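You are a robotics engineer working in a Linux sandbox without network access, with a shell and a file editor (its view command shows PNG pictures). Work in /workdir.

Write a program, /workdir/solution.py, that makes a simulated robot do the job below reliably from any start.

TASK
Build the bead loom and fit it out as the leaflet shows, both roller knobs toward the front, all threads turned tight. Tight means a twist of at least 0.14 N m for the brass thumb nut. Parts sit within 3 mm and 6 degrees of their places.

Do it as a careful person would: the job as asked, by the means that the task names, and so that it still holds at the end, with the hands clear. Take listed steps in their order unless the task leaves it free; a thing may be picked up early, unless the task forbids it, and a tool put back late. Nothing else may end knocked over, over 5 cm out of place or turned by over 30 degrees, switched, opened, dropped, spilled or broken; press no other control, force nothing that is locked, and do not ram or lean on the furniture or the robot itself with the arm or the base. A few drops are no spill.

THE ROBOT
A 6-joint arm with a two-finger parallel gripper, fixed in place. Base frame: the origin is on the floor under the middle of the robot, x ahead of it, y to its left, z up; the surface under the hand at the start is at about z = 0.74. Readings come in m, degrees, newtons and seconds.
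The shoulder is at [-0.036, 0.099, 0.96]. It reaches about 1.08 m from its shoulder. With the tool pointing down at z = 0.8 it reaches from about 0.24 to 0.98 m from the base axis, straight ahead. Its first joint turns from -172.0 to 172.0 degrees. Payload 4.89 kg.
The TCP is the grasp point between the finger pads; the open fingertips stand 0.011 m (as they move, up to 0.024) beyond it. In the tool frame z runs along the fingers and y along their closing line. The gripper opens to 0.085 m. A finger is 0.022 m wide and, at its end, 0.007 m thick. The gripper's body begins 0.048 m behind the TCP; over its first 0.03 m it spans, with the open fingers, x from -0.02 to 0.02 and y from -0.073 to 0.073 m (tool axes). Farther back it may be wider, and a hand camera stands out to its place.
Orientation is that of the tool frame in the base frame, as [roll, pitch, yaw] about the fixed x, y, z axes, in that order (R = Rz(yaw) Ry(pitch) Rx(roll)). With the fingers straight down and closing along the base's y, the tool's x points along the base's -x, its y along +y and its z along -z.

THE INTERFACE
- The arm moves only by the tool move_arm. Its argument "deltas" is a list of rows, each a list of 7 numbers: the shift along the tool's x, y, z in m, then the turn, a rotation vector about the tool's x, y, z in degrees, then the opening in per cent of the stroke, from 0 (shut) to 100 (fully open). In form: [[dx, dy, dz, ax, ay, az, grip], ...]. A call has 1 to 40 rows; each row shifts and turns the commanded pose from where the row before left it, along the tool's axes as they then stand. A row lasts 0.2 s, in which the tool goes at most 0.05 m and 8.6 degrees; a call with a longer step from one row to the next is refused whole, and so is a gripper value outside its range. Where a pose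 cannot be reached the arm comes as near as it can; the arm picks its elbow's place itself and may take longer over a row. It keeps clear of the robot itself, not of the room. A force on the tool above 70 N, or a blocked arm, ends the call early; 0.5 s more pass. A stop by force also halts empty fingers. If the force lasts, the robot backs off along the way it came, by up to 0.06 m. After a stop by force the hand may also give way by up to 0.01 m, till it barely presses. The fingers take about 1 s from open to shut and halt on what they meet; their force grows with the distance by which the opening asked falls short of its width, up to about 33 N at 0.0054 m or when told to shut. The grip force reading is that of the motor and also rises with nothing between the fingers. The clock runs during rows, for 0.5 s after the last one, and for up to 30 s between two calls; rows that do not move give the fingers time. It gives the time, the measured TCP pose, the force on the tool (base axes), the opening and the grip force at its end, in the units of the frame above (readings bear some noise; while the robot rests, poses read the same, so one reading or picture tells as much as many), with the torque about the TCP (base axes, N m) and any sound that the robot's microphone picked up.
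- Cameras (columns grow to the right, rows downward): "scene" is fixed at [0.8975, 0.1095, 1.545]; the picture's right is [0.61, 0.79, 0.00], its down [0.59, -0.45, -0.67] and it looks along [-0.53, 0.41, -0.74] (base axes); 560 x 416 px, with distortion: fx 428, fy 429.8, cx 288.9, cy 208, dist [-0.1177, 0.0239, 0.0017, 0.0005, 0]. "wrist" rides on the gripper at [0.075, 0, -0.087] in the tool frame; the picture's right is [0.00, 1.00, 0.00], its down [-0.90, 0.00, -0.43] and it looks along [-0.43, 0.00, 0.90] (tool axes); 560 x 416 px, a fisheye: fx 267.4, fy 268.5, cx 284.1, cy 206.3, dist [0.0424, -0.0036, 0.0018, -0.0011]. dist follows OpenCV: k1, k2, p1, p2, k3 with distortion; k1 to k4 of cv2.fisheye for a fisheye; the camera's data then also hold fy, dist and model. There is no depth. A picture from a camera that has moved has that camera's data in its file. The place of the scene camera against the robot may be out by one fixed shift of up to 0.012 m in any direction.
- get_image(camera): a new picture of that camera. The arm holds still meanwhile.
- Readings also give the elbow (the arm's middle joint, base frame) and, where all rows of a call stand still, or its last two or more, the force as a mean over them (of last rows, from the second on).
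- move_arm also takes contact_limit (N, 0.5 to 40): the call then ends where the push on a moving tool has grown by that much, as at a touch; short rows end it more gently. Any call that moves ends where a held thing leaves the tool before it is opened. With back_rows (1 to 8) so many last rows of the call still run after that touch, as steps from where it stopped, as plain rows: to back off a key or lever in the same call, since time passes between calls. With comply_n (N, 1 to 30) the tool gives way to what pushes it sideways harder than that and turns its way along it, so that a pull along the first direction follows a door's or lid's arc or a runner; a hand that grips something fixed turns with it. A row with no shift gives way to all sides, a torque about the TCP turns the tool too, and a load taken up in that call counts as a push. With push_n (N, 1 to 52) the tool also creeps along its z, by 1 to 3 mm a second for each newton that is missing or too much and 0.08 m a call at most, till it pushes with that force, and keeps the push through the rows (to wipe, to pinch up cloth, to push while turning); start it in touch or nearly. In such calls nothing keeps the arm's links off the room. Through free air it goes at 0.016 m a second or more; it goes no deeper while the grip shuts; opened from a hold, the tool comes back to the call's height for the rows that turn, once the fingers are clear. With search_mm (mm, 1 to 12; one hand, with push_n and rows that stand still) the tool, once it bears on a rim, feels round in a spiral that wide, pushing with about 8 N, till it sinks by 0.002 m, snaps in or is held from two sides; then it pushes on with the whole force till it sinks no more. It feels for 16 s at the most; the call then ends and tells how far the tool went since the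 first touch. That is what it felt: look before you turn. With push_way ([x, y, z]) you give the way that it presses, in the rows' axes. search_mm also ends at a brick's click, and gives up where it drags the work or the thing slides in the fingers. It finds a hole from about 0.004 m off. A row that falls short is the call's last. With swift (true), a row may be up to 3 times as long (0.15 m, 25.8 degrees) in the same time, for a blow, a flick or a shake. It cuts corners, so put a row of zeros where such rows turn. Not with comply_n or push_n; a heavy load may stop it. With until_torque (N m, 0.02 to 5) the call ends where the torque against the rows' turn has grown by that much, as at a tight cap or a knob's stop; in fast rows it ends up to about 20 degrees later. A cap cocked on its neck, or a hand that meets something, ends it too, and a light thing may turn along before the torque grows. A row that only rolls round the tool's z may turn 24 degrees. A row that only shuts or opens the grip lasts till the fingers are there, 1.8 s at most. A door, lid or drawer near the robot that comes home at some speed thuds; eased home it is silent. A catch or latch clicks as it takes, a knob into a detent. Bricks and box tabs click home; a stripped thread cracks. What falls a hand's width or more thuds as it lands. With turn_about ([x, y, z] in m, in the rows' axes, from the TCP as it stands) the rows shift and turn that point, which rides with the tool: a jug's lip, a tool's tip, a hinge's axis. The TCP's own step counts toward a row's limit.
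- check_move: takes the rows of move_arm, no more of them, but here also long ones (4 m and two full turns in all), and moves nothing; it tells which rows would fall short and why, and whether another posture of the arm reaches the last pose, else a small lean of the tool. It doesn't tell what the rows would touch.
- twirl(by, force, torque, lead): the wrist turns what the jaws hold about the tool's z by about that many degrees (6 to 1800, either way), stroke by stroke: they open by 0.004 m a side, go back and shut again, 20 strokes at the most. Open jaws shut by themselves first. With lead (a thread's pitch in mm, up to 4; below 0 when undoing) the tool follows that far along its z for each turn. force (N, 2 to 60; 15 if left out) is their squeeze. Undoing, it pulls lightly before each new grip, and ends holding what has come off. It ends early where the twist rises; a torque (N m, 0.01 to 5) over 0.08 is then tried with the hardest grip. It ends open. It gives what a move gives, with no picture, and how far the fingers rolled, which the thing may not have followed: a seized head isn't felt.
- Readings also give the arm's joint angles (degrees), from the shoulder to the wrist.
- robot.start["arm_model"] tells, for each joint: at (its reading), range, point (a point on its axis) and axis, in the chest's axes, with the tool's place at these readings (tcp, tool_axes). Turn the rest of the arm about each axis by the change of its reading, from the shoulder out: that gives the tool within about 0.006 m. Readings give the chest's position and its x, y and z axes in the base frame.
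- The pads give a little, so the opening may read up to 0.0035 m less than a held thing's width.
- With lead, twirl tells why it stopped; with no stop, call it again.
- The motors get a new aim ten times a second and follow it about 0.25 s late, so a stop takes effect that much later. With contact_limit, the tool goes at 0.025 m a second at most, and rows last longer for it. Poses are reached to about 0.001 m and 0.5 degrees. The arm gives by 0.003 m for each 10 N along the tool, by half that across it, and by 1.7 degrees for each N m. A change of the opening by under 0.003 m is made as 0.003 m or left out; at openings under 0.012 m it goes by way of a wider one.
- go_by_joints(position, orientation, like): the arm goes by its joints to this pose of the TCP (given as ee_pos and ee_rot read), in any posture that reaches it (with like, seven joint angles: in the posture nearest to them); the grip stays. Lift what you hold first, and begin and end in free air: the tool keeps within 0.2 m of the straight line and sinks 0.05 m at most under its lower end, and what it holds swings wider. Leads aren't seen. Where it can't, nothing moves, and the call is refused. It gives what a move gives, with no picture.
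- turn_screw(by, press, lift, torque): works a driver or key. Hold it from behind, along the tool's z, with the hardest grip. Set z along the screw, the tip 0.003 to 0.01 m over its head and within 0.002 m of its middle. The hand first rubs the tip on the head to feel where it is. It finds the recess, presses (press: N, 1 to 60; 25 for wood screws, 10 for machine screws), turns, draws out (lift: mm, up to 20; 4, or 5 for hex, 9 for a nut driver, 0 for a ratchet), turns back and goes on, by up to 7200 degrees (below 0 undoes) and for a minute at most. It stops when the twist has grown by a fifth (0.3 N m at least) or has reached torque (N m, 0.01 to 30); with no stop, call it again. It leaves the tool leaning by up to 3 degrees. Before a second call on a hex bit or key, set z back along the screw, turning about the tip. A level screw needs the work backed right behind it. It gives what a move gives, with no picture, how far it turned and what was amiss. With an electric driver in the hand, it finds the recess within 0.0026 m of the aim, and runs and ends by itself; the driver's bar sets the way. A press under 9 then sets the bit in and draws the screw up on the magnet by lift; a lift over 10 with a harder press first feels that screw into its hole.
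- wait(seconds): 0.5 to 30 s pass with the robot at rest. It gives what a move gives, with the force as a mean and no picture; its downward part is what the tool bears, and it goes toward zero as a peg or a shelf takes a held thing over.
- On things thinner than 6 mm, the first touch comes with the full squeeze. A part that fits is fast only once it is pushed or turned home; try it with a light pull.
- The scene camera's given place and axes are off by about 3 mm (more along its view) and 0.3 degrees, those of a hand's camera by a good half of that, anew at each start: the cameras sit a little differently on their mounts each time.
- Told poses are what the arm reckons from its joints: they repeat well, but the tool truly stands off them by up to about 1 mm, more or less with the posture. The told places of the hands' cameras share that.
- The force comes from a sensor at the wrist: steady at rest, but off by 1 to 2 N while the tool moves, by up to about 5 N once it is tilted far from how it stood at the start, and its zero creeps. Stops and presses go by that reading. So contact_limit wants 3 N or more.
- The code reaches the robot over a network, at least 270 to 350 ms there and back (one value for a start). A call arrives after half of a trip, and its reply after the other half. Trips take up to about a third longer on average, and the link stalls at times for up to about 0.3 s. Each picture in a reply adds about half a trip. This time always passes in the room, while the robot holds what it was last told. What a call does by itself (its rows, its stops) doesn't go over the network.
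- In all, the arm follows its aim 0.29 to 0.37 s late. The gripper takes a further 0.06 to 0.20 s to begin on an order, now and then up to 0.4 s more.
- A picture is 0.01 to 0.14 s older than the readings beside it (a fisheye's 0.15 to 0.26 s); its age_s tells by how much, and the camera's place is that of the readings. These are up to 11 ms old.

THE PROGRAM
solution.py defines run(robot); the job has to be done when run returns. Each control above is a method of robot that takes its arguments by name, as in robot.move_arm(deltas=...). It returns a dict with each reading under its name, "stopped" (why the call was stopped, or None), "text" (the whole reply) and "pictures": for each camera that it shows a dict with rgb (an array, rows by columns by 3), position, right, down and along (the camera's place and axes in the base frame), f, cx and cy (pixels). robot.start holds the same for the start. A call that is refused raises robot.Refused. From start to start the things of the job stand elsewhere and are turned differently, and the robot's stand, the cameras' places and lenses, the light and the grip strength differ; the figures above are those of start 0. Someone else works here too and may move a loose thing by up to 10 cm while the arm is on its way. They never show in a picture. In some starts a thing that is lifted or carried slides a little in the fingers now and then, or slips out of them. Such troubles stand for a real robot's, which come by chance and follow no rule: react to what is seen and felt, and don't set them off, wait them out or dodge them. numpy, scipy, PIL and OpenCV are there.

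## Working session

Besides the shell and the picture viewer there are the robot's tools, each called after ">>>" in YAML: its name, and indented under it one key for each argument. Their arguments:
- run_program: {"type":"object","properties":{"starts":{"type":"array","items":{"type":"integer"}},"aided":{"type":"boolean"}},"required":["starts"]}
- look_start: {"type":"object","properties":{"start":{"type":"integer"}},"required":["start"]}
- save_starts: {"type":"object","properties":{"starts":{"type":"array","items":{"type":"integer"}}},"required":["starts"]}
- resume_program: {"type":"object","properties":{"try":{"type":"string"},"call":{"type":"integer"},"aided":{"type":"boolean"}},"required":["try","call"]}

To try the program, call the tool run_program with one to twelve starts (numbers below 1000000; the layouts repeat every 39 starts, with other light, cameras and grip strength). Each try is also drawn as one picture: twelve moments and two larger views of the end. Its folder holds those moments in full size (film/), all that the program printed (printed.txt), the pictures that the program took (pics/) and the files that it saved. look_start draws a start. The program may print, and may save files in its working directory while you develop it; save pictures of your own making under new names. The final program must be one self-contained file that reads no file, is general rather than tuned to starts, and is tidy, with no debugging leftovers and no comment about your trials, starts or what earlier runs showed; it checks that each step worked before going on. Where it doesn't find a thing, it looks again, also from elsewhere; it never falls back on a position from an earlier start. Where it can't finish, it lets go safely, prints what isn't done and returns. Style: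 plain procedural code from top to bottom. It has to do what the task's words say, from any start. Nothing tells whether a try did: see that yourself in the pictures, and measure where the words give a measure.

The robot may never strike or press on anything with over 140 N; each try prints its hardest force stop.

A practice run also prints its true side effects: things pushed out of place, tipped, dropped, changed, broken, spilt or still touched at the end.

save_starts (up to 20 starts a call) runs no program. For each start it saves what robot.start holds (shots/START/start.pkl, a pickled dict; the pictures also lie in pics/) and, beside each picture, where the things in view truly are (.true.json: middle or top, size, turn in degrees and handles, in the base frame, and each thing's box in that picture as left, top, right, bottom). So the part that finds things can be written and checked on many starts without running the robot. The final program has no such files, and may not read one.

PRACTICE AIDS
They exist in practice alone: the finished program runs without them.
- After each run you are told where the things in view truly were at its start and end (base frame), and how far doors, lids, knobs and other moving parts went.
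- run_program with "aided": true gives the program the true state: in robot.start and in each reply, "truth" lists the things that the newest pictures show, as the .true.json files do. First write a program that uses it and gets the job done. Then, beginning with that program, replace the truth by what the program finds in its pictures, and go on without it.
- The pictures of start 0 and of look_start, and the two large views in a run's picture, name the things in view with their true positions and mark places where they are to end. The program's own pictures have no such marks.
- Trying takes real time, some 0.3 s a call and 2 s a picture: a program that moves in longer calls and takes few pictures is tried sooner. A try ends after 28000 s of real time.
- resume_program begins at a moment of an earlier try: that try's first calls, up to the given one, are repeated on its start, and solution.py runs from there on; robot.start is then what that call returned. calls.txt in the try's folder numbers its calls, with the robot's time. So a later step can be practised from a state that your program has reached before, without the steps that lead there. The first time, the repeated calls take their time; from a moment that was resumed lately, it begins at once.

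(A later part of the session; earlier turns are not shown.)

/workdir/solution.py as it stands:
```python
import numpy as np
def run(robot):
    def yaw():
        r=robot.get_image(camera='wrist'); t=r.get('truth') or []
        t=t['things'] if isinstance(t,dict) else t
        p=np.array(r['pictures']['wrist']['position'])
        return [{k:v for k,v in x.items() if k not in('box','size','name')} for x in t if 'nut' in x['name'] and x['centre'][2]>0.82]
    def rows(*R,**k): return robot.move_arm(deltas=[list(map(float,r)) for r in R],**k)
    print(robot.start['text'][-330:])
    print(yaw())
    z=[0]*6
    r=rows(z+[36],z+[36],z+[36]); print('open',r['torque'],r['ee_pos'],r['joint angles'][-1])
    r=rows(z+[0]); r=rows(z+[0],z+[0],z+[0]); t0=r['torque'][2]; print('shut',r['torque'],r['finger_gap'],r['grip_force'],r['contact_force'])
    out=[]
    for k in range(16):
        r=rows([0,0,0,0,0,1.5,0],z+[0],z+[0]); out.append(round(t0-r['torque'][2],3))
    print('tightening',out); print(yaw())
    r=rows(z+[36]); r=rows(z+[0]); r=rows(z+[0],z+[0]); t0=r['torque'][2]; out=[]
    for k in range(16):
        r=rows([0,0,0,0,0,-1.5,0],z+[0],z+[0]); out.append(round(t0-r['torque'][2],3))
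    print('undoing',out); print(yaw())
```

```bash
cd /workdir && cp solution_026.py solution.py && python3 lint.py; md5sum solution.py solution_026.py; wc -l solution.py; free -g; nproc
```

```text
unused globals ['run']
shadows in shift {'y', 'x', 'z'}
shadows in hand_blocks {'y', 'z'}
shadows in teeth {'y', 'x', 'z'}
shadows in stripes {'y', 'x'}
shadows in upright {'y', 'x', 'z'}
shadows in grasps {'y', 'x'}
shadows in seat_part {'thread'}
attrs never read []
long lines []
2066 lines
819ce2ab622f0f5e7e3f101f83cdbd60  solution.py
819ce2ab622f0f5e7e3f101f83cdbd60  solution_026.py
2065 solution.py
               total        used        free      shared  buff/cache   available
Mem:               3           0           3           0           0           3
Swap:              0           0           0
2
```

>>> run_program:
  starts: [229,231,233]

```text
start 229: the program ran to its end; ended at 2656 s after 956 calls; force stops 0; side effects: none; picture: runs/028_start229/film.png
truly, at the start (base frame, m): bead loom bed middle [0.32, 0.445, 0.791], turned 4.0 degrees; loom cheek middle [-0.125, 0.544, 0.75], turned 73.0 degrees; loom cheek middle [-0.026, 0.492, 0.779], turned -60.0 degrees; loom cheek middle [0.061, 0.472, 0.779], turned -157.0 degrees; loom cheek middle [0.071, 0.422, 0.779], turned 6.0 degrees; warp roller middle [0.541, 0.385, 0.76], turned 0.0 degrees; loom bridge middle [-0.035, 0.352, 0.754], turned -162.0 degrees; warp comb middle [0.655, 0.385, 0.761], turned 0.0 degrees; warp roller middle [0.598, 0.385, 0.76], turned 0.0 degrees; loom bridge middle [0.079, 0.318, 0.754], turned 165.0 degrees; warp comb middle [0.711, 0.294, 0.747], turned 122.0 degrees; red thread spool middle [0.65, 0.458, 0.766], turned 166.0 degrees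; blue thread spool middle [0.561, 0.541, 0.766], turned 134.0 degrees; yellow needle case middle [0.633, 0.545, 0.778], turned 0.0 degrees; seed bead tin middle [0.688, 0.582, 0.759], turned 51.0 degrees; brass thumb nut middle [0.629, 0.509, 0.755], turned -16.0 degrees
truly, at the end (base frame, m): bead loom bed middle [0.319, 0.442, 0.791], turned 5.0 degrees; loom cheek middle [0.43, 0.41, 0.786], turned 5.0 degrees; loom cheek middle [0.208, 0.474, 0.786], turned -175.0 degrees; loom cheek middle [0.423, 0.493, 0.786], turned 5.0 degrees; loom cheek middle [0.215, 0.39, 0.786], turned -175.0 degrees; warp roller middle [0.44, 0.445, 0.806], turned 5.0 degrees; loom bridge middle [0.211, 0.432, 0.824], turned -174.0 degrees; warp comb middle [0.41, 0.45, 0.834], turned 5.0 degrees; warp roller middle [0.2, 0.423, 0.806], turned 5.0 degrees; loom bridge middle [0.427, 0.451, 0.824], turned 5.0 degrees; warp comb middle [0.227, 0.433, 0.834], turned 5.0 degrees; red thread spool middle [0.269, 0.482, 0.778], turned -65.0 degrees; blue thread spool middle [0.315, 0.486, 0.778], turned 171.0 degrees; yellow needle case middle [0.361, 0.489, 0.777], turned -60.0 degrees; seed bead tin middle [0.321, 0.417, 0.767], turned 147.0 degrees; brass thumb nut middle [0.232, 0.392, 0.837], turned -30.0 degrees
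Setback: the cheek did not come up
Setback: the nut did not come up
Setback: the comb has slid in the fingers
Setback: the comb did not come up
Setback: the comb did not go into its seat
Setback: the arm did not arrive (stopped in row 26: the held thing left the tool; the commanded pose is now the measured one)
Setback: the comb did not go into its seat
The loom is built.

start 231: the program ran to its end; ended at 2038 s after 740 calls; force stops 0; side effects: none; picture: runs/028_start231/film.png
truly, at the start (base frame, m): bead loom bed middle [0.355, 0.545, 0.791], turned -69.0 degrees; loom cheek middle [0.032, 0.594, 0.779], turned -173.0 degrees; loom cheek middle [-0.034, 0.648, 0.779], turned 70.0 degrees; loom cheek middle [0.131, 0.59, 0.779], turned -95.0 degrees; loom cheek middle [0.119, 0.652, 0.779], turned -7.0 degrees; warp roller middle [0.591, 0.485, 0.76], turned 0.0 degrees; loom bridge middle [-0.005, 0.505, 0.754], turned -1.0 degrees; warp comb middle [0.544, 0.538, 0.743], turned 179.0 degrees; warp roller middle [0.648, 0.485, 0.76], turned 0.0 degrees; loom bridge middle [0.12, 0.424, 0.754], turned 55.0 degrees; warp comb middle [0.748, 0.605, 0.759], turned -142.0 degrees; red thread spool middle [0.567, 0.659, 0.766], turned -144.0 degrees; blue thread spool middle [0.632, 0.645, 0.766], turned 0.0 degrees; yellow needle case middle [0.683, 0.645, 0.778], turned 0.0 degrees; seed bead tin middle [0.748, 0.664, 0.761], turned 7.0 degrees; brass thumb nut middle [0.546, 0.422, 0.749], turned 59.0 degrees
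truly, at the end (base frame, m): bead loom bed middle [0.355, 0.54, 0.791], turned -69.0 degrees; loom cheek middle [0.432, 0.454, 0.786], turned -69.0 degrees; loom cheek middle [0.277, 0.626, 0.786], turned 111.0 degrees; loom cheek middle [0.354, 0.424, 0.786], turned -69.0 degrees; loom cheek middle [0.356, 0.656, 0.786], turned 111.0 degrees; warp roller middle [0.391, 0.424, 0.806], turned -69.0 degrees; loom bridge middle [0.317, 0.641, 0.824], turned 110.0 degrees; warp comb middle [0.323, 0.626, 0.834], turned 110.0 degrees; warp roller middle [0.306, 0.651, 0.806], turned -70.0 degrees; loom bridge middle [0.393, 0.438, 0.824], turned -69.0 degrees; warp comb middle [0.388, 0.453, 0.834], turned 111.0 degrees; red thread spool middle [0.38, 0.598, 0.778], turned 152.0 degrees; blue thread spool middle [0.395, 0.555, 0.778], turned 153.0 degrees; yellow needle case middle [0.412, 0.512, 0.777], turned -155.0 degrees; seed bead tin middle [0.331, 0.531, 0.767], turned -69.0 degrees; brass thumb nut middle [0.348, 0.439, 0.837], turned -16.0 degrees
Setback: the red spool is not where it was
Setback: the fingers have no room beside the comb
Setback: a comb was not found
The loom is built.

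start 233: the program ran to its end; ended at 1595 s after 642 calls; force stops 0; side effects: none; picture: runs/028_start233/film.png
truly, at the start (base frame, m): bead loom bed middle [0.436, 0.593, 0.791], turned 0.0 degrees; loom cheek middle [0.029, 0.577, 0.779], turned 95.0 degrees; loom cheek middle [0.021, 0.712, 0.779], turned 0.0 degrees; loom cheek middle [0.133, 0.587, 0.779], turned -84.0 degrees; loom cheek middle [0.133, 0.728, 0.779], turned -57.0 degrees; warp roller middle [0.641, 0.535, 0.76], turned 0.0 degrees; loom bridge middle [0.194, 0.647, 0.754], turned 172.0 degrees; warp comb middle [0.708, 0.734, 0.751], turned 90.0 degrees; warp roller middle [0.698, 0.535, 0.76], turned 0.0 degrees; loom bridge middle [0.218, 0.524, 0.754], turned 16.0 degrees; warp comb middle [0.809, 0.473, 0.759], turned -147.0 degrees; red thread spool middle [0.614, 0.647, 0.766], turned -88.0 degrees; blue thread spool middle [0.662, 0.674, 0.766], turned 112.0 degrees; yellow needle case middle [0.733, 0.695, 0.778], turned 0.0 degrees; seed bead tin middle [0.831, 0.734, 0.758], turned -130.0 degrees; brass thumb nut middle [0.733, 0.586, 0.755], turned 2.0 degrees
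truly, at the end (base frame, m): bead loom bed middle [0.436, 0.592, 0.791], turned 0.0 degrees; loom cheek middle [0.328, 0.634, 0.786], turned 180.0 degrees; loom cheek middle [0.544, 0.549, 0.786], turned 0.0 degrees; loom cheek middle [0.328, 0.55, 0.786], turned 179.0 degrees; loom cheek middle [0.544, 0.633, 0.786], turned 0.0 degrees; warp roller middle [0.594, 0.548, 0.752], turned 180.0 degrees; loom bridge middle [0.194, 0.647, 0.754], turned 172.0 degrees; warp comb middle [0.708, 0.734, 0.751], turned 90.0 degrees; warp roller middle [0.557, 0.583, 0.806], turned 0.0 degrees; loom bridge middle [0.136, 0.519, 0.754], turned 100.0 degrees; warp comb middle [0.81, 0.473, 0.759], turned -147.0 degrees; red thread spool middle [0.39, 0.635, 0.778], turned -95.0 degrees; blue thread spool middle [0.437, 0.635, 0.778], turned -81.0 degrees; yellow needle case middle [0.482, 0.635, 0.777], turned 32.0 degrees; seed bead tin middle [0.435, 0.566, 0.767], turned -9.0 degrees; brass thumb nut middle [0.734, 0.586, 0.755], turned 2.0 degrees
Setback: the cheek did not come up
Setback: the arm did not arrive (stopped in row 6: the held thing left the tool; the commanded pose is now the measured one)
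Setback: the arm did not arrive (stopped in row 6: the held thing left the tool; the commanded pose is now the measured one)
Setback: there is no way to take a roller
Setback: there is no way to take a roller
Setback: there is no way to take a roller
Setback: there is no way to take a roller
Setback: there is no way to take a roller
Setback: there is no way to take a roller
Setback: there is no way to take a roller
Setback: there is no way to take a roller
Setback: there is no way to take a roller
Stopping: the roller could not be put in place
Not done: roller, bridge, bridge, nut, nut, nut, nut, comb, comb
```

View /workdir/runs/028_start229/film.png

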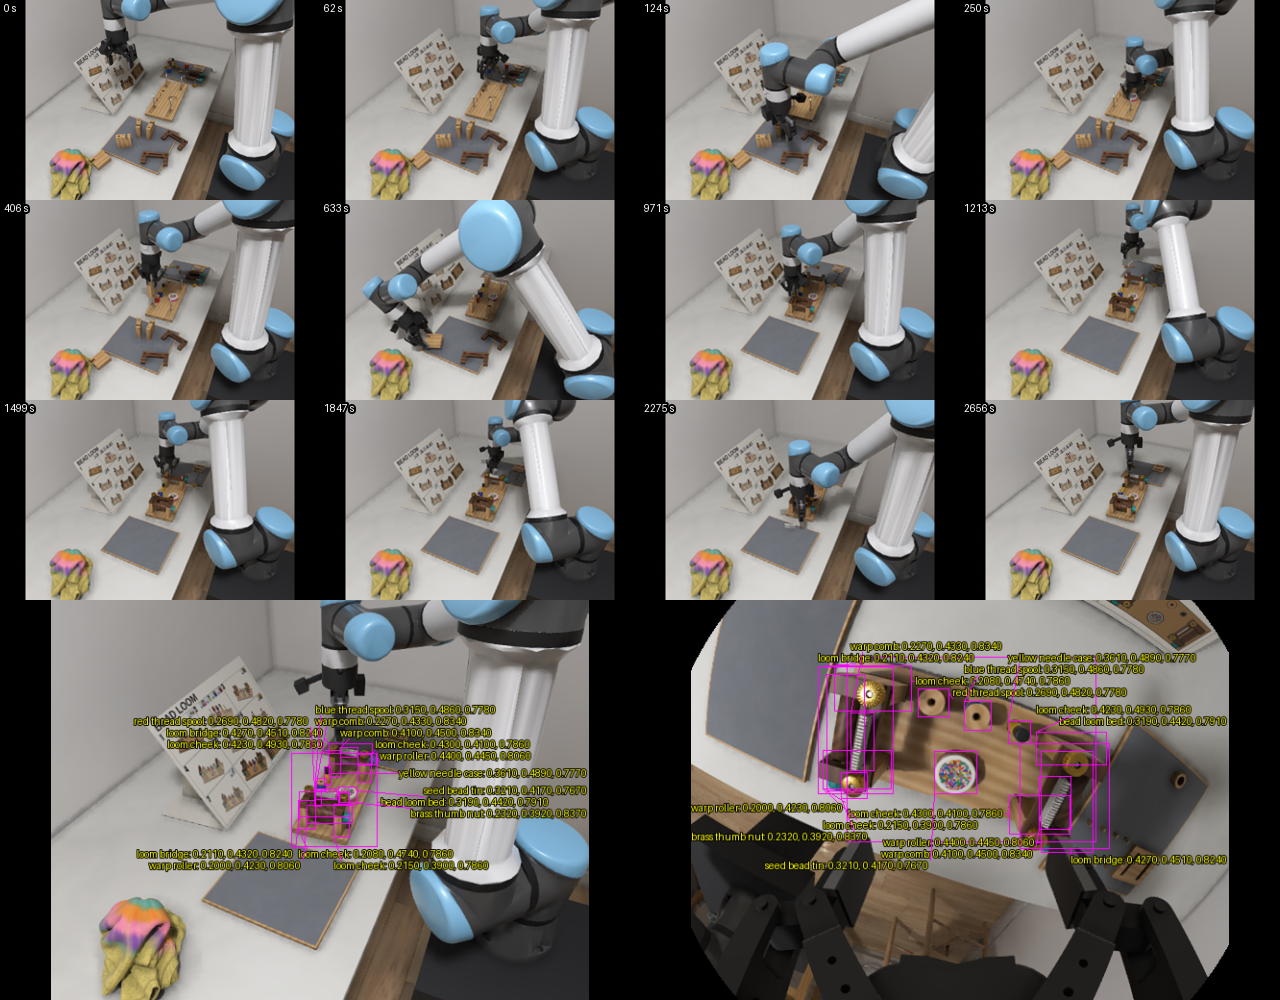

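View /workdir/runs/028_start231/film.png

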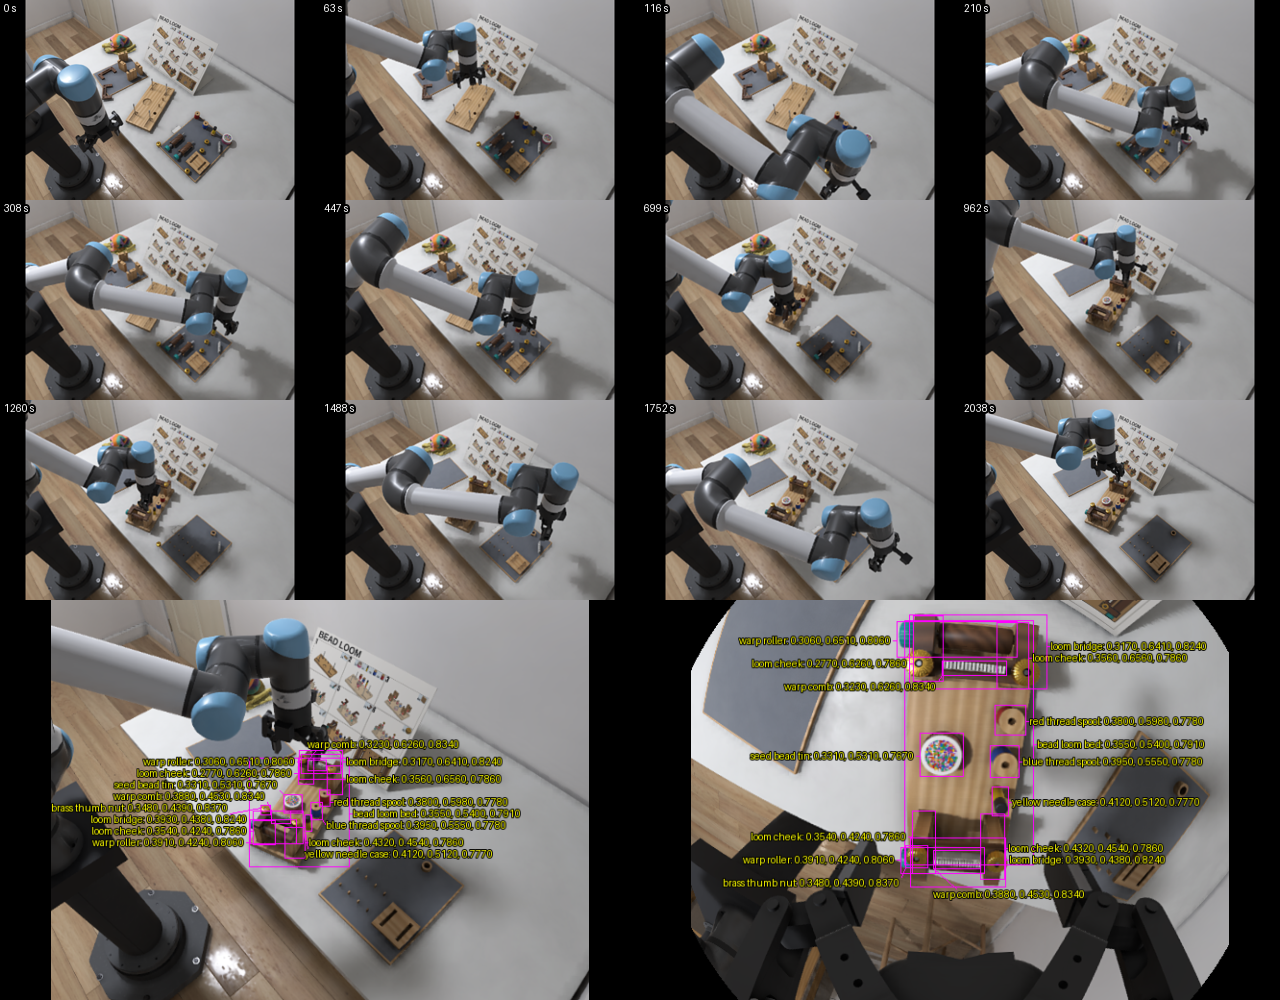

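View /workdir/runs/028_start233/film.png

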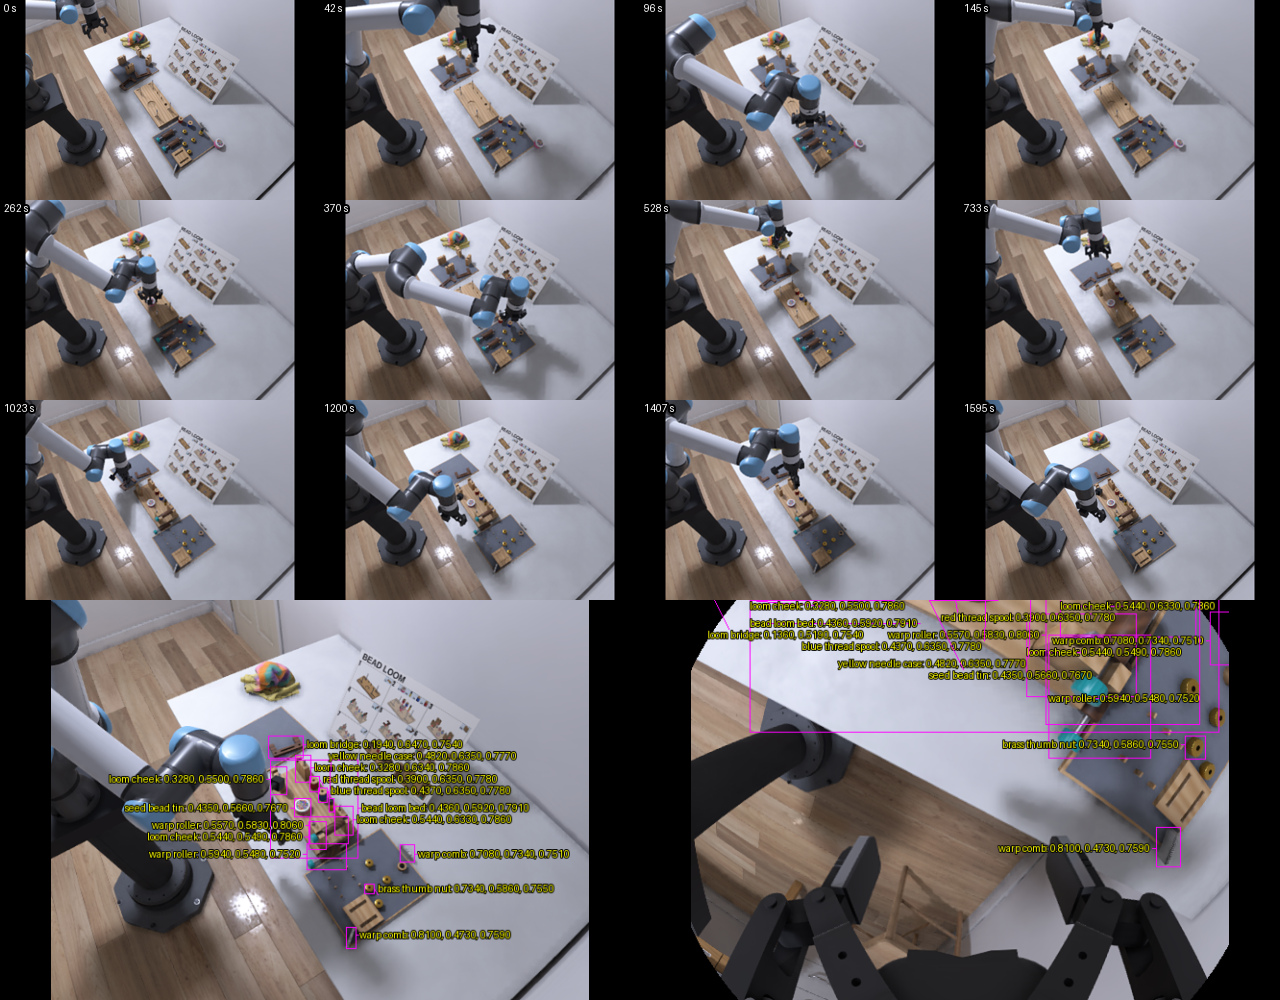

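```bash
cd /workdir && cat t55.py && head -c 1500 ends.txt && echo && cat t54.py && ls runs/028_start233 && wc -l runs/028_start2*/calls.txt
```

```text
import os; os.environ['STUB']='1'
from dev import *
for l in open('ends.txt'):
    n,rest=l.split(' ',1); R=[(x.split()[0],np.array(x.split()[1:4],float)*MM,float(x.split()[4])) for x in rest.split('|')]
    def errs(yaw):
        B=pose(R[0][1]-0.031*Z)@turn(Z,yaw); out=[]
        for name,p,a in R[1:]:
            s=min([s for s in SEATS if s.name.startswith(name)],key=lambda s:np.linalg.norm(centre(Record(name=s.name,pose=B@s.local))-p))
            want=yaw+(bearing(s.local[:3,0]) if name in('cheek','bridge','comb') else 0); per=180 if name=='comb' else 360
            out.append((np.linalg.norm(centre(Record(name=s.name,pose=B@s.local))-p)*1e3,abs((a-want+per/2)%per-per/2) if name in('cheek','bridge','comb','roller') else 0,name))
        return out
    e=min((errs(R[0][2]+d) for d in np.arange(-.5,.51,.1)),key=lambda e:sum(x[0]**2 for x in e))
    print(n,'worst mm %.1f (%s)'%(max(e)[0],max(e)[2]),'worst deg %.1f'%max(x[1] for x in e))
215 bed 377 548 791 -4|cheek 266 514 786 175|cheek 273 598 786 175|cheek 481 498 786 -4|cheek 488 581 786 -4|roller 497 531 806 -4|bridge 269 556 824 176|comb 285 555 834 -5|roller 256 549 806 -5|bridge 484 540 824 -4|comb 468 541 834 176|red 334 595 778 0|blue 380 591 778 0|needle 426 588 777 0|tin 375 523 767 0|nut 282 513 837 0
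216 bed 370 422 791 -1|cheek 479 461 786 -1|cheek 263 466 786 179|cheek 477 377 786 -1|cheek 261 382 786 179|roller 249 417 806 -1|bridge 478 419 824 -1|comb 278 424 834 179|roller 490 411 806 -1|bridge 262 424 824 179|comb 462 419 834 179|red 325 467 778 0|blue 371 466 778 0|needle 417 464 777 0|tin 369 397 767 0|nut 463 462 837 0
217 bed 434 511 791 -2|cheek 328 556 786 178|cheek 544 549 786 -2|cheek 541 465 786 -2|cheek 325 472 786 178|roller 313 506 806 -2|bridge 326 514 824 178|comb 526 508 834 178|roller 555 499 806 -2|bridge 542 507 824 -2|comb 342 514 834 -2|red 389 556 778 0|blue 436 554 778 0|needle 481 553 777 0|tin 434 485 767 0|nut 341 471 837 0
220 bed 456 565 791 -93|cheek 503 671 786 87|cheek 419 675 786 87|cheek 492 455 786 -93|cheek 408 460 786 -93|roller 443 445 806 -93|bridge 450 457 824 -93|comb 461 658 834 87|roller 454 687 806 -93|bridge 462 674 824 87|comb 451 474 834 -92|red 501 609 778 0|blue 500 563 778 0|needle 497 517 777 0|tin 431 567 767 0|nut 409 475 837 0
221 bed 421 534 791 1|cheek 314 490 786 -179|cheek 312 574 786 -179|cheek 530 495 786 1|cheek 528 578 786 1|roller 300 524 806 1|bridge 312 533 824 -179|comb 329 53
"""measure the end state of runs from their last pictures: python3 t54.py RUNPREFIX"""
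import os; os.environ['STUB']='1'
from dev import *
import dev
dev.log=lambda *a:None
ims=[]
for d in sorted(glob.glob(f'runs/{sys.argv[1]}*')):
    world.mount_error=np.eye(4); V=[]
    for f in sorted(glob.glob(d+'/pics/*wrist.json'),key=lambda f:int(f.split('/')[-1].split('_')[0]))[-5:]:
        c=json.load(open(f)); c['rgb']=cv2.imread(f[:-4]+'png')[:,:,::-1].copy(); V.append(as_view(c,0.085))
    mid=np.mean([v.tool[:3,3] for v in V],0); world.things=[]
    beds=[examine('bed',T,V,[]) for T in guesses('bed',(Z,180),V,lattice(mid,0.06,0.004),8,[])]
    best=None
    for b in sorted(beds,key=lambda t:-t.score)[:2]:
        for flip in (0,180):
            P=b.pose@turn(Z,flip); sc=sum(support(s.name,P@s.local,V) for s in FITTINGS)
            if not best or sc>best[0]: best=(sc,P)
    bed=world.bed=Record(name='bed',pose=best[1]); calibrate([bed],V)
    for s in SEATS: s.part=Record(name=s.name,pose=bed.pose@s.local); s.done=True
    world.things=[bed]+[s.part for s in SEATS]; shift_bed(examine('bed',bed.pose,V,seated_parts()).pose)
    worst={}; nz=[]; th=[]; tw=[]
    for s in SEATS:
        o=besides(s.part); G=bed.pose@s.local
        c=[fit(s.name,raised(G,h),V,o,np.array([0.003]*3+[0.05]*3),(6,5,4,3,2,2,1.5)) for h in (0,0.003,0.006)]
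        T=max(c,key=lambda T:support(s.name,T,V,o)); e=inverse(G)@T
        w=worst.setdefault(s.name,[0,0,1]); w[0]=max(w[0],np.linalg.norm(e[:3,3])*1e3); w[1]=max(w[1],angle(e[:3,2],Z)); w[2]=min(w[2],support(s.name,T,V,o))
        if s.name=='nut': nz.append(round(e[2,3]*1e3,1)); tw.append(round(support('nut',T,V,o)/support('nut',T@SHAPES['nut'].twins[1],V,o),2))
        if s.name=='comb': th.append(round(float(teeth(T,V)),2))
    print(d[5:],' '.join(f'{k[:6]} {w[0]:.1f}/{w[1]:.0f}' for k,w in worst.items()),'| minsup',round(min(w[2] for w in worst.values()),2),'nut z',*nz,'collar',*tw,'teeth',*th,flush=True)
    # the view that looks most along the bed's +y, rectified to the height of the bridges
    v=max(V,key=lambda v:v.pose[:3,2]@bed.pose[:3,1])
    u,w=np.meshgrid(np.arange(-0.21,0.21,0.00066),np.arange(0.11,-0.11,-0.00066))
    im=np.clip(sample(v.image,project(v,carry(bed.pose,np.stack([u,w,0*u+0.05],-1)))),0,255).astype(np.uint8)
    cv2.putText(im,d[-3:],(5,25),0,0.8,(255,0,0),2); ims.append(im)
save('a',grid(ims,2))
calls.txt
film
film.png
pics
printed.txt
solution.py
  956 runs/028_start229/calls.txt
  740 runs/028_start231/calls.txt
  642 runs/028_start233/calls.txt
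 2338 total
```

```bash
cd /workdir && cp ends.txt ends_026.txt && cat > ends.txt <<'E'
229 bed 319 442 791 5|cheek 430 410 786 5|cheek 208 474 786 -175|cheek 423 493 786 5|cheek 215 390 786 -175|roller 440 445 806 5|bridge 211 432 824 -174|comb 410 450 834 5|roller 200 423 806 5|bridge 427 451 824 5|comb 227 433 834 5|red 269 482 778 0|blue 315 486 778 0|needle 361 489 777 0|tin 321 417 767 0|nut 232 392 837 0
231 bed 355 540 791 -69|cheek 432 454 786 -69|cheek 277 626 786 111|cheek 354 424 786 -69|cheek 356 656 786 111|roller 391 424 806 -69|bridge 317 641 824 110|comb 323 626 834 110|roller 306 651 806 -70|bridge 393 438 824 -69|comb 388 453 834 111|red 380 598 778 0|blue 395 555 778 0|needle 412 512 777 0|tin 331 531 767 0|nut 348 439 837 0
E
python3 t55.py; timeout 400 python3 t54.py 028_start2[23][91]
```

```text
229 worst mm 1.4 (roller) worst deg 0.8
231 worst mm 1.3 (blue) worst deg 0.6
028_start229 tin 1.3/1 needle 0.8/1 blue s 1.4/2 red sp 1.3/1 cheek 3.7/1 roller 1.4/1 bridge 1.6/1 nut 1.8/7 comb 1.9/4 | minsup 0.31 nut z 0.4 1.7 0.8 0.9 collar 1.29 1.26 1.4 1.42 teeth 0.98 0.99
028_start231 tin 1.3/3 needle 3.2/1 blue s 4.3/3 red sp 2.8/3 cheek 6.3/3 roller 2.8/1 bridge 3.8/2 nut 5.4/4 comb 6.5/3 | minsup 0.4 nut z 2.2 0.8 3.7 1.5 collar 1.37 1.36 1.29 1.34 teeth 0.99 0.96
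```

```bash
cd /workdir && grep -n -i "left the tool\|stopped" runs/028_start233/calls.txt | cut -c1-220 | tail -20; sed -n '395,470p' runs/028_start233/calls.txt | cut -c1-200; ls runs/028_start233/pics | tail -5
```

```text
395 1048.7 s move_arm
396 1049.1 s get_image
397 1058.3 s move_arm
398 1060.2 s move_arm
399 1060.5 s get_image
400 1063.1 s move_arm
401 1064.3 s move_arm
402 1064.6 s get_image
403 1071.1 s move_arm
404 1072.3 s move_arm
405 1073.5 s move_arm
406 1075.7 s move_arm
407 1078.4 s move_arm
408 1079.6 s move_arm
409 1079.9 s get_image
410 1083.5 s move_arm
411 1083.8 s get_image
412 1087.4 s move_arm
413 1087.7 s get_image
414 1091.3 s move_arm
415 1091.6 s get_image
416 1095.4 s move_arm
417 1095.7 s get_image
418 1098.2 s move_arm
419 1098.6 s get_image
420 1102.5 s move_arm
421 1102.9 s get_image
422 1107.5 s move_arm
423 1107.9 s get_image
424 1111.0 s move_arm
425 1112.2 s move_arm
426 1112.6 s get_image
427 1115.0 s move_arm
428 1115.3 s get_image
429 1123.6 s move_arm
430 1124.8 s move_arm
431 1125.2 s get_image
432 1128.3 s move_arm
433 1128.6 s get_image
434 1134.9 s move_arm
435 1136.1 s move_arm
436 1137.3 s move_arm
437 1139.6 s move_arm
438 1142.3 s move_arm
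439 1142.6 s get_image
440 1146.2 s move_arm
441 1146.6 s get_image
442 1150.2 s move_arm
443 1150.5 s get_image
444 1154.3 s move_arm
445 1155.5 s move_arm
446 1155.8 s get_image
447 1159.2 s move_arm
448 1159.6 s get_image
449 1165.4 s move_arm
450 1165.8 s get_image
451 1169.8 s move_arm
452 1170.1 s get_image
453 1173.3 s move_arm
454 1173.7 s get_image
455 1177.2 s move_arm
456 1177.5 s get_image
457 1180.8 s move_arm
458 1181.1 s get_image
459 1189.4 s move_arm
460 1190.6 s move_arm
461 1190.9 s get_image
462 1193.4 s move_arm
463 1193.7 s get_image
464 1200.2 s move_arm
465 1201.4 s move_arm
466 1202.6 s move_arm
467 1204.8 s move_arm
468 1207.6 s move_arm
469 1207.9 s get_image
470 1211.5 s move_arm
689_wrist.png
692_wrist.json
692_wrist.png
694_wrist.json
694_wrist.png
```

View /workdir/v/a.png

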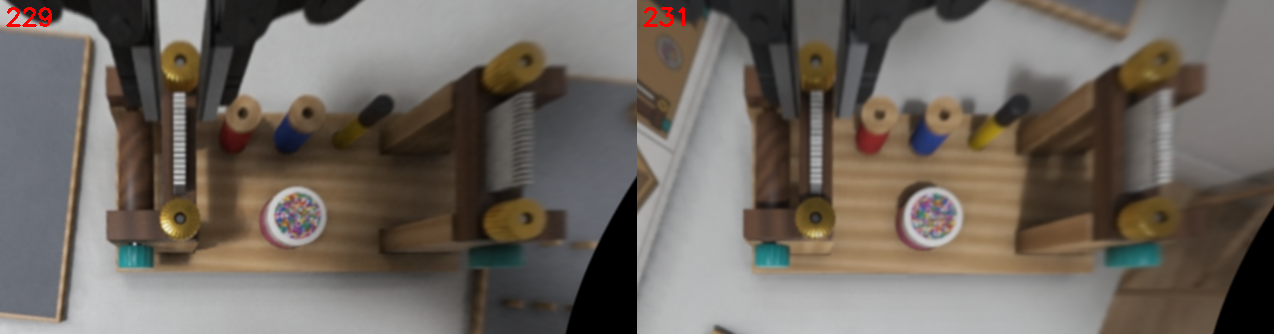

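```bash
cd /workdir && ls runs/028_start233/pics | grep png | tr '\n' ' ' | cut -c1-6000; echo; sed -n '340,396p' runs/028_start233/calls.txt | tr '\n' ';'; echo; ls src; grep -n "^def " solution.py | tr '\n' ' '
```

```text
000_scene.png 000_wrist.png 002_wrist.png 005_wrist.png 008_wrist.png 011_wrist.png 013_wrist.png 016_wrist.png 018_wrist.png 021_wrist.png 024_wrist.png 028_wrist.png 030_wrist.png 033_wrist.png 035_wrist.png 038_wrist.png 040_wrist.png 044_wrist.png 047_wrist.png 049_wrist.png 054_wrist.png 057_wrist.png 059_wrist.png 062_wrist.png 066_wrist.png 068_wrist.png 071_wrist.png 073_wrist.png 075_wrist.png 078_wrist.png 083_wrist.png 087_wrist.png 089_wrist.png 091_wrist.png 095_wrist.png 097_wrist.png 101_wrist.png 108_wrist.png 115_wrist.png 121_wrist.png 126_wrist.png 130_wrist.png 133_wrist.png 136_wrist.png 139_wrist.png 143_wrist.png 149_wrist.png 156_wrist.png 163_wrist.png 168_wrist.png 171_wrist.png 177_wrist.png 184_wrist.png 187_wrist.png 193_wrist.png 198_wrist.png 202_wrist.png 213_wrist.png 216_wrist.png 218_wrist.png 220_wrist.png 222_wrist.png 224_wrist.png 228_wrist.png 230_wrist.png 232_wrist.png 234_wrist.png 236_wrist.png 239_wrist.png 241_wrist.png 243_wrist.png 246_wrist.png 248_wrist.png 252_wrist.png 258_wrist.png 265_wrist.png 268_wrist.png 273_wrist.png 283_wrist.png 287_wrist.png 292_wrist.png 303_wrist.png 307_wrist.png 318_wrist.png 321_wrist.png 323_wrist.png 325_wrist.png 327_wrist.png 329_wrist.png 331_wrist.png 333_wrist.png 338_wrist.png 343_wrist.png 349_wrist.png 355_wrist.png 361_wrist.png 364_wrist.png 377_wrist.png 379_wrist.png 381_wrist.png 383_wrist.png 385_wrist.png 387_wrist.png 390_wrist.png 392_wrist.png 395_wrist.png 397_wrist.png 400_wrist.png 402_wrist.png 405_wrist.png 410_wrist.png 416_wrist.png 419_wrist.png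 421_wrist.png 425_wrist.png 427_wrist.png 430_wrist.png 436_wrist.png 442_wrist.png 444_wrist.png 447_wrist.png 450_wrist.png 458_wrist.png 460_wrist.png 462_wrist.png 464_wrist.png 466_wrist.png 468_wrist.png 470_wrist.png 472_wrist.png 475_wrist.png 477_wrist.png 480_wrist.png 482_wrist.png 489_wrist.png 491_wrist.png 493_wrist.png 496_wrist.png 498_wrist.png 500_wrist.png 502_wrist.png 504_wrist.png 506_wrist.png 508_wrist.png 511_wrist.png 513_wrist.png 520_wrist.png 522_wrist.png 524_wrist.png 526_wrist.png 528_wrist.png 530_wrist.png 532_wrist.png 534_wrist.png 536_wrist.png 538_wrist.png 541_wrist.png 543_wrist.png 550_wrist.png 552_wrist.png 554_wrist.png 556_wrist.png 558_wrist.png 560_wrist.png 562_wrist.png 565_wrist.png 567_wrist.png 569_wrist.png 572_wrist.png 574_wrist.png 581_wrist.png 584_wrist.png 586_wrist.png 588_wrist.png 590_wrist.png 592_wrist.png 594_wrist.png 596_wrist.png 598_wrist.png 600_wrist.png 602_wrist.png 604_wrist.png 610_wrist.png 613_wrist.png 615_wrist.png 617_wrist.png 619_wrist.png 621_wrist.png 623_wrist.png 625_wrist.png 627_wrist.png 629_wrist.png 631_wrist.png 633_wrist.png 639_wrist.png 641_wrist.png 643_wrist.png 645_wrist.png 648_wrist.png 650_wrist.png 652_wrist.png 654_wrist.png 656_wrist.png 658_wrist.png 660_wrist.png 662_wrist.png 668_wrist.png 670_wrist.png 672_wrist.png 674_wrist.png 676_wrist.png 678_wrist.png 680_wrist.png 685_wrist.png 687_wrist.png 689_wrist.png 692_wrist.png 694_wrist.png 

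340 894.0 s get_image;341 897.2 s move_arm;342 897.6 s get_image;343 904.6 s move_arm;344 905.8 s move_arm;345 906.2 s get_image;346 911.0 s move_arm;347 911.4 s get_image;348 920.0 s move_arm;349 920.3 s get_image;350 923.5 s move_arm;351 923.8 s get_image;352 932.6 s move_arm;353 934.0 s move_arm;354 934.3 s get_image;355 936.7 s move_arm;356 937.0 s get_image;357 948.4 s move_arm;358 950.8 s move_arm;359 951.2 s get_image;360 954.8 s move_arm;361 956.6 s move_arm;362 958.6 s move_arm;363 961.3 s move_arm;364 961.7 s get_image;365 963.6 s move_arm;366 971.0 s move_arm;367 972.4 s move_arm;368 974.6 s move_arm;369 974.9 s get_image;370 979.7 s move_arm;371 982.1 s move_arm;372 982.5 s get_image;373 986.5 s move_arm;374 986.8 s get_image;375 996.0 s move_arm;376 997.9 s move_arm;377 999.1 s move_arm;378 999.5 s get_image;379 1001.8 s move_arm;380 1002.1 s get_image;381 1014.5 s move_arm;382 1017.1 s move_arm;383 1017.4 s get_image;384 1020.9 s move_arm;385 1022.7 s move_arm;386 1024.8 s move_arm;387 1029.7 s move_arm;388 1030.0 s get_image;389 1034.0 s move_arm;390 1035.7 s move_arm;391 1037.9 s move_arm;392 1042.7 s move_arm;393 1045.1 s move_arm;394 1045.5 s get_image;395 1048.7 s move_arm;396 1049.1 s get_image;
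ORDER
cam.py
devlog.py
geo.py
grip.py
job.py
kin.py
kit.py
look.py
mot.py
mot0.py
plan.py
track.py
34:def unit(v): 39:def pose(place=(0, 0, 0), axes=np.eye(3)): 45:def shift(x=0.0, y=0.0, z=0.0): 49:def raised(T, height): 53:def turn(axis, degrees): 57:def turn_at(place, axis, degrees): 61:def inverse(T): 65:def carry(T, points): 69:def nudged(T, step): 74:def difference(A, B): 79:def distance(A, B): 83:def angle(a, b): 87:def swing(a, b): 93:def bearing(v): 99:def block(colour, size, at=(0, 0, 0)): 103:def drum(colour, width, length, at=(0, 0, 0)): 108:def depth_outside(piece, points): 118:def clearance(shape, points): 126:def spread(half, spacing): 131:def circle(radius, spacing): 136:def piece_edges(piece, spacing): 147:def piece_faces(piece, spacing): 161:def model(solids, cuts=(), spacing=2.5, rests=((Z, 0),), twins=(), shaded=-999): 195:def passage(piece, starts, ways): 210:def screened(shape, points, eye): 224:def outline(shape, eye): 242:def facing(shape, eye): 303:def fingertip(gap): 308:def hand_blocks(gap): 337:def project(view, points): 347:def sample(image, pixels): 356:def in_sight(view, points): 360:def as_view(picture, gap): 384:def likeness(rgb, colour): 398:def unscreened(view, points, T, others): 410:def visible_edges(name, T, view, others): 417:def edge_offsets(view, points, tangents, reach): 439:def firmness(name, contrast): 445:def edge_equations(name, T, view, edges, reach): 453:def fit(name, guess, views, others=(), give=LOOSE, reaches=WIDE, frame=None): 473:def remount(error, views): 479:def calibrate(things, views): 499:def support(name, T, views, others=()): 513:def teeth(T, views): 528:def best_twin(name, T, views, others=()): 538:def best_views(views, place, count): 555:def stripes(grey, period): 568:def overhead_pixels(view): 574:def overhead_maps(view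): 599:def template(shape, eye, count): 612:def stances(name, up, period, levels): 621:def rate_stances(name, view, poses, places): 641:def guesses(name, rest, views, places, count, others): 662:def alike(name, A, B, tolerance): 670:def levels_near(name, place): 685:def coloured_places(name, views, places): 703:def overlap(name, T, others): 715:def tidied(name, T): 722:def overhang(T, points, others): 730:def plausibility(name, T, others): 740:def settle(name, guess, views, others): 763:def examine(name, guess, views, others, reaches=WIDE): 777:def refit(thing, views, others): 783:def flat_poses(T): 790:def polish(thing, views, others): 800:def distinct(things): 809:def search(name, views, places, count, others, effort=1): 824:def lattice(middle, radius, step): 838:def learn_arm(start): 850:def forward(joints): 861:def outward(T): 866:def joints_for(goal): 891:def upright(x, y, z, heading): 902:def ground(points, boards=BOARDS, margin=MM): 913:def obstacles(without=None): 924:def room(T, blocks, points, over_ground=True): 935:def hand_room(T, gap, points): 939:def posture(T): 954:def within_reach(T): 963:def between(A, B, pace, degrees): 970:def crossing(A, B, bow): 982:def passable(path, points, gap): 1000:def route(goal, gap): 1020:def note(reply, aim=None): 1029:def row(A, B): 1035:def move(*path, pace=0.045, **options): 1048:def travel(goal, gap=None): 1066:def stand(rows=1): 1071:def set_jaws(gap): 1079:def snap(): 1086:def look_from(tools): 1099:def look_round(place, height, count): 1105:def look_over(places, height, times): 1134:def raised_points(views): 1154:def leaflet_sheet(points): 1176:def find_bed(): 1191:def outline_table(): 1198:def survey_table(): 1223:def work_area(margin, step): 1235:def pinch(closing, width, across, at=(0, 0, 0)): 1240:def round_pinches(width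, length, middle=0): 1263:def grasps(thing, goal, place): 1296:def backed_off(T, length): 1301:def room_to_work(T, width, slack, rise, points): 1312:def slides_off(name, P, grasp, width, slack): 1319:def plan_transfer(thing, goals, place=None, sequel=None): 1351:def supposing(thing, T, test): 1359:def resting_places(thing, up): 1385:def plan_set_down(thing, ups, sequel=None): 1405:def seat(name, at, ledges, sunk=0, axes=np.eye(4), hosts=()): 1429:def seat_pose(place): 1440:def sits(place, T, tolerance): 1449:def upright_axis(name): 1453:def tilt(thing): 1457:def plan_seating(thing, place): 1466:def plan_righting(thing, place): 1473:def lying_axes(thing): 1485:def plan_turning(thing, place): 1490:def plan_fetching(thing, place): 1497:def seated_parts(): 1501:def loose_parts(name=None): 1505:def besides(thing): 1509:def missing(): 1514:def seek(views, places, effort): 1523:def take_stock(views): 1532:def look_closely(thing): 1546:def review(place, radius, margin=0.11, effort=2): 1564:def shift_bed(T): 1571:def review_loom(): 1583:def inspect_seat(place, views): 1594:def review_seat(place, views): 1603:def glimpse(thing, view, give, reaches=(6, 5, 4, 3, 2, 2, 1.5), frame=None, guess=None): 1610:def relocate(thing, view, give, leeway): 1622:def check_neighbours(view, thing): 1640:def track_load(): 1645:def load_lost(): 1649:def lift_clear(): 1662:def pick_up(thing, plan): 1696:def check_hold(view): 1717:def let_go(): 1724:def set_down(goal): 1742:def put_aside(): 1755:def lay_down(): 1771:def check_loom(view, hosts=()): 1781:def lower(T, ledges, first=()): 1797:def likeliest_hole(aimed, felt, reach): 1808:def work_down(T, ledges, pivot): 1826:def roll_row(degrees): 1830:def roll(degrees, pace, **options): 1836:def free_roll(T): 1848:def regrip(T, degrees): 1859:def take_nut(T,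 degrees): 1866:def tighten(T, first, last, twist): 1873:def screw_down(place): 1895:def seat_part(place, goal): 1920:def confirm(place): 1929:def gap_between(thing, name, T): 1935:def next_move(place): 1957:def free_hand(): 1976:def recover(place, effort): 1989:def advance(place, wary): 2011:def fill(place): 2031:def check_work(): 2040:def get_bearings(start): 2049:def run(robot): 
```

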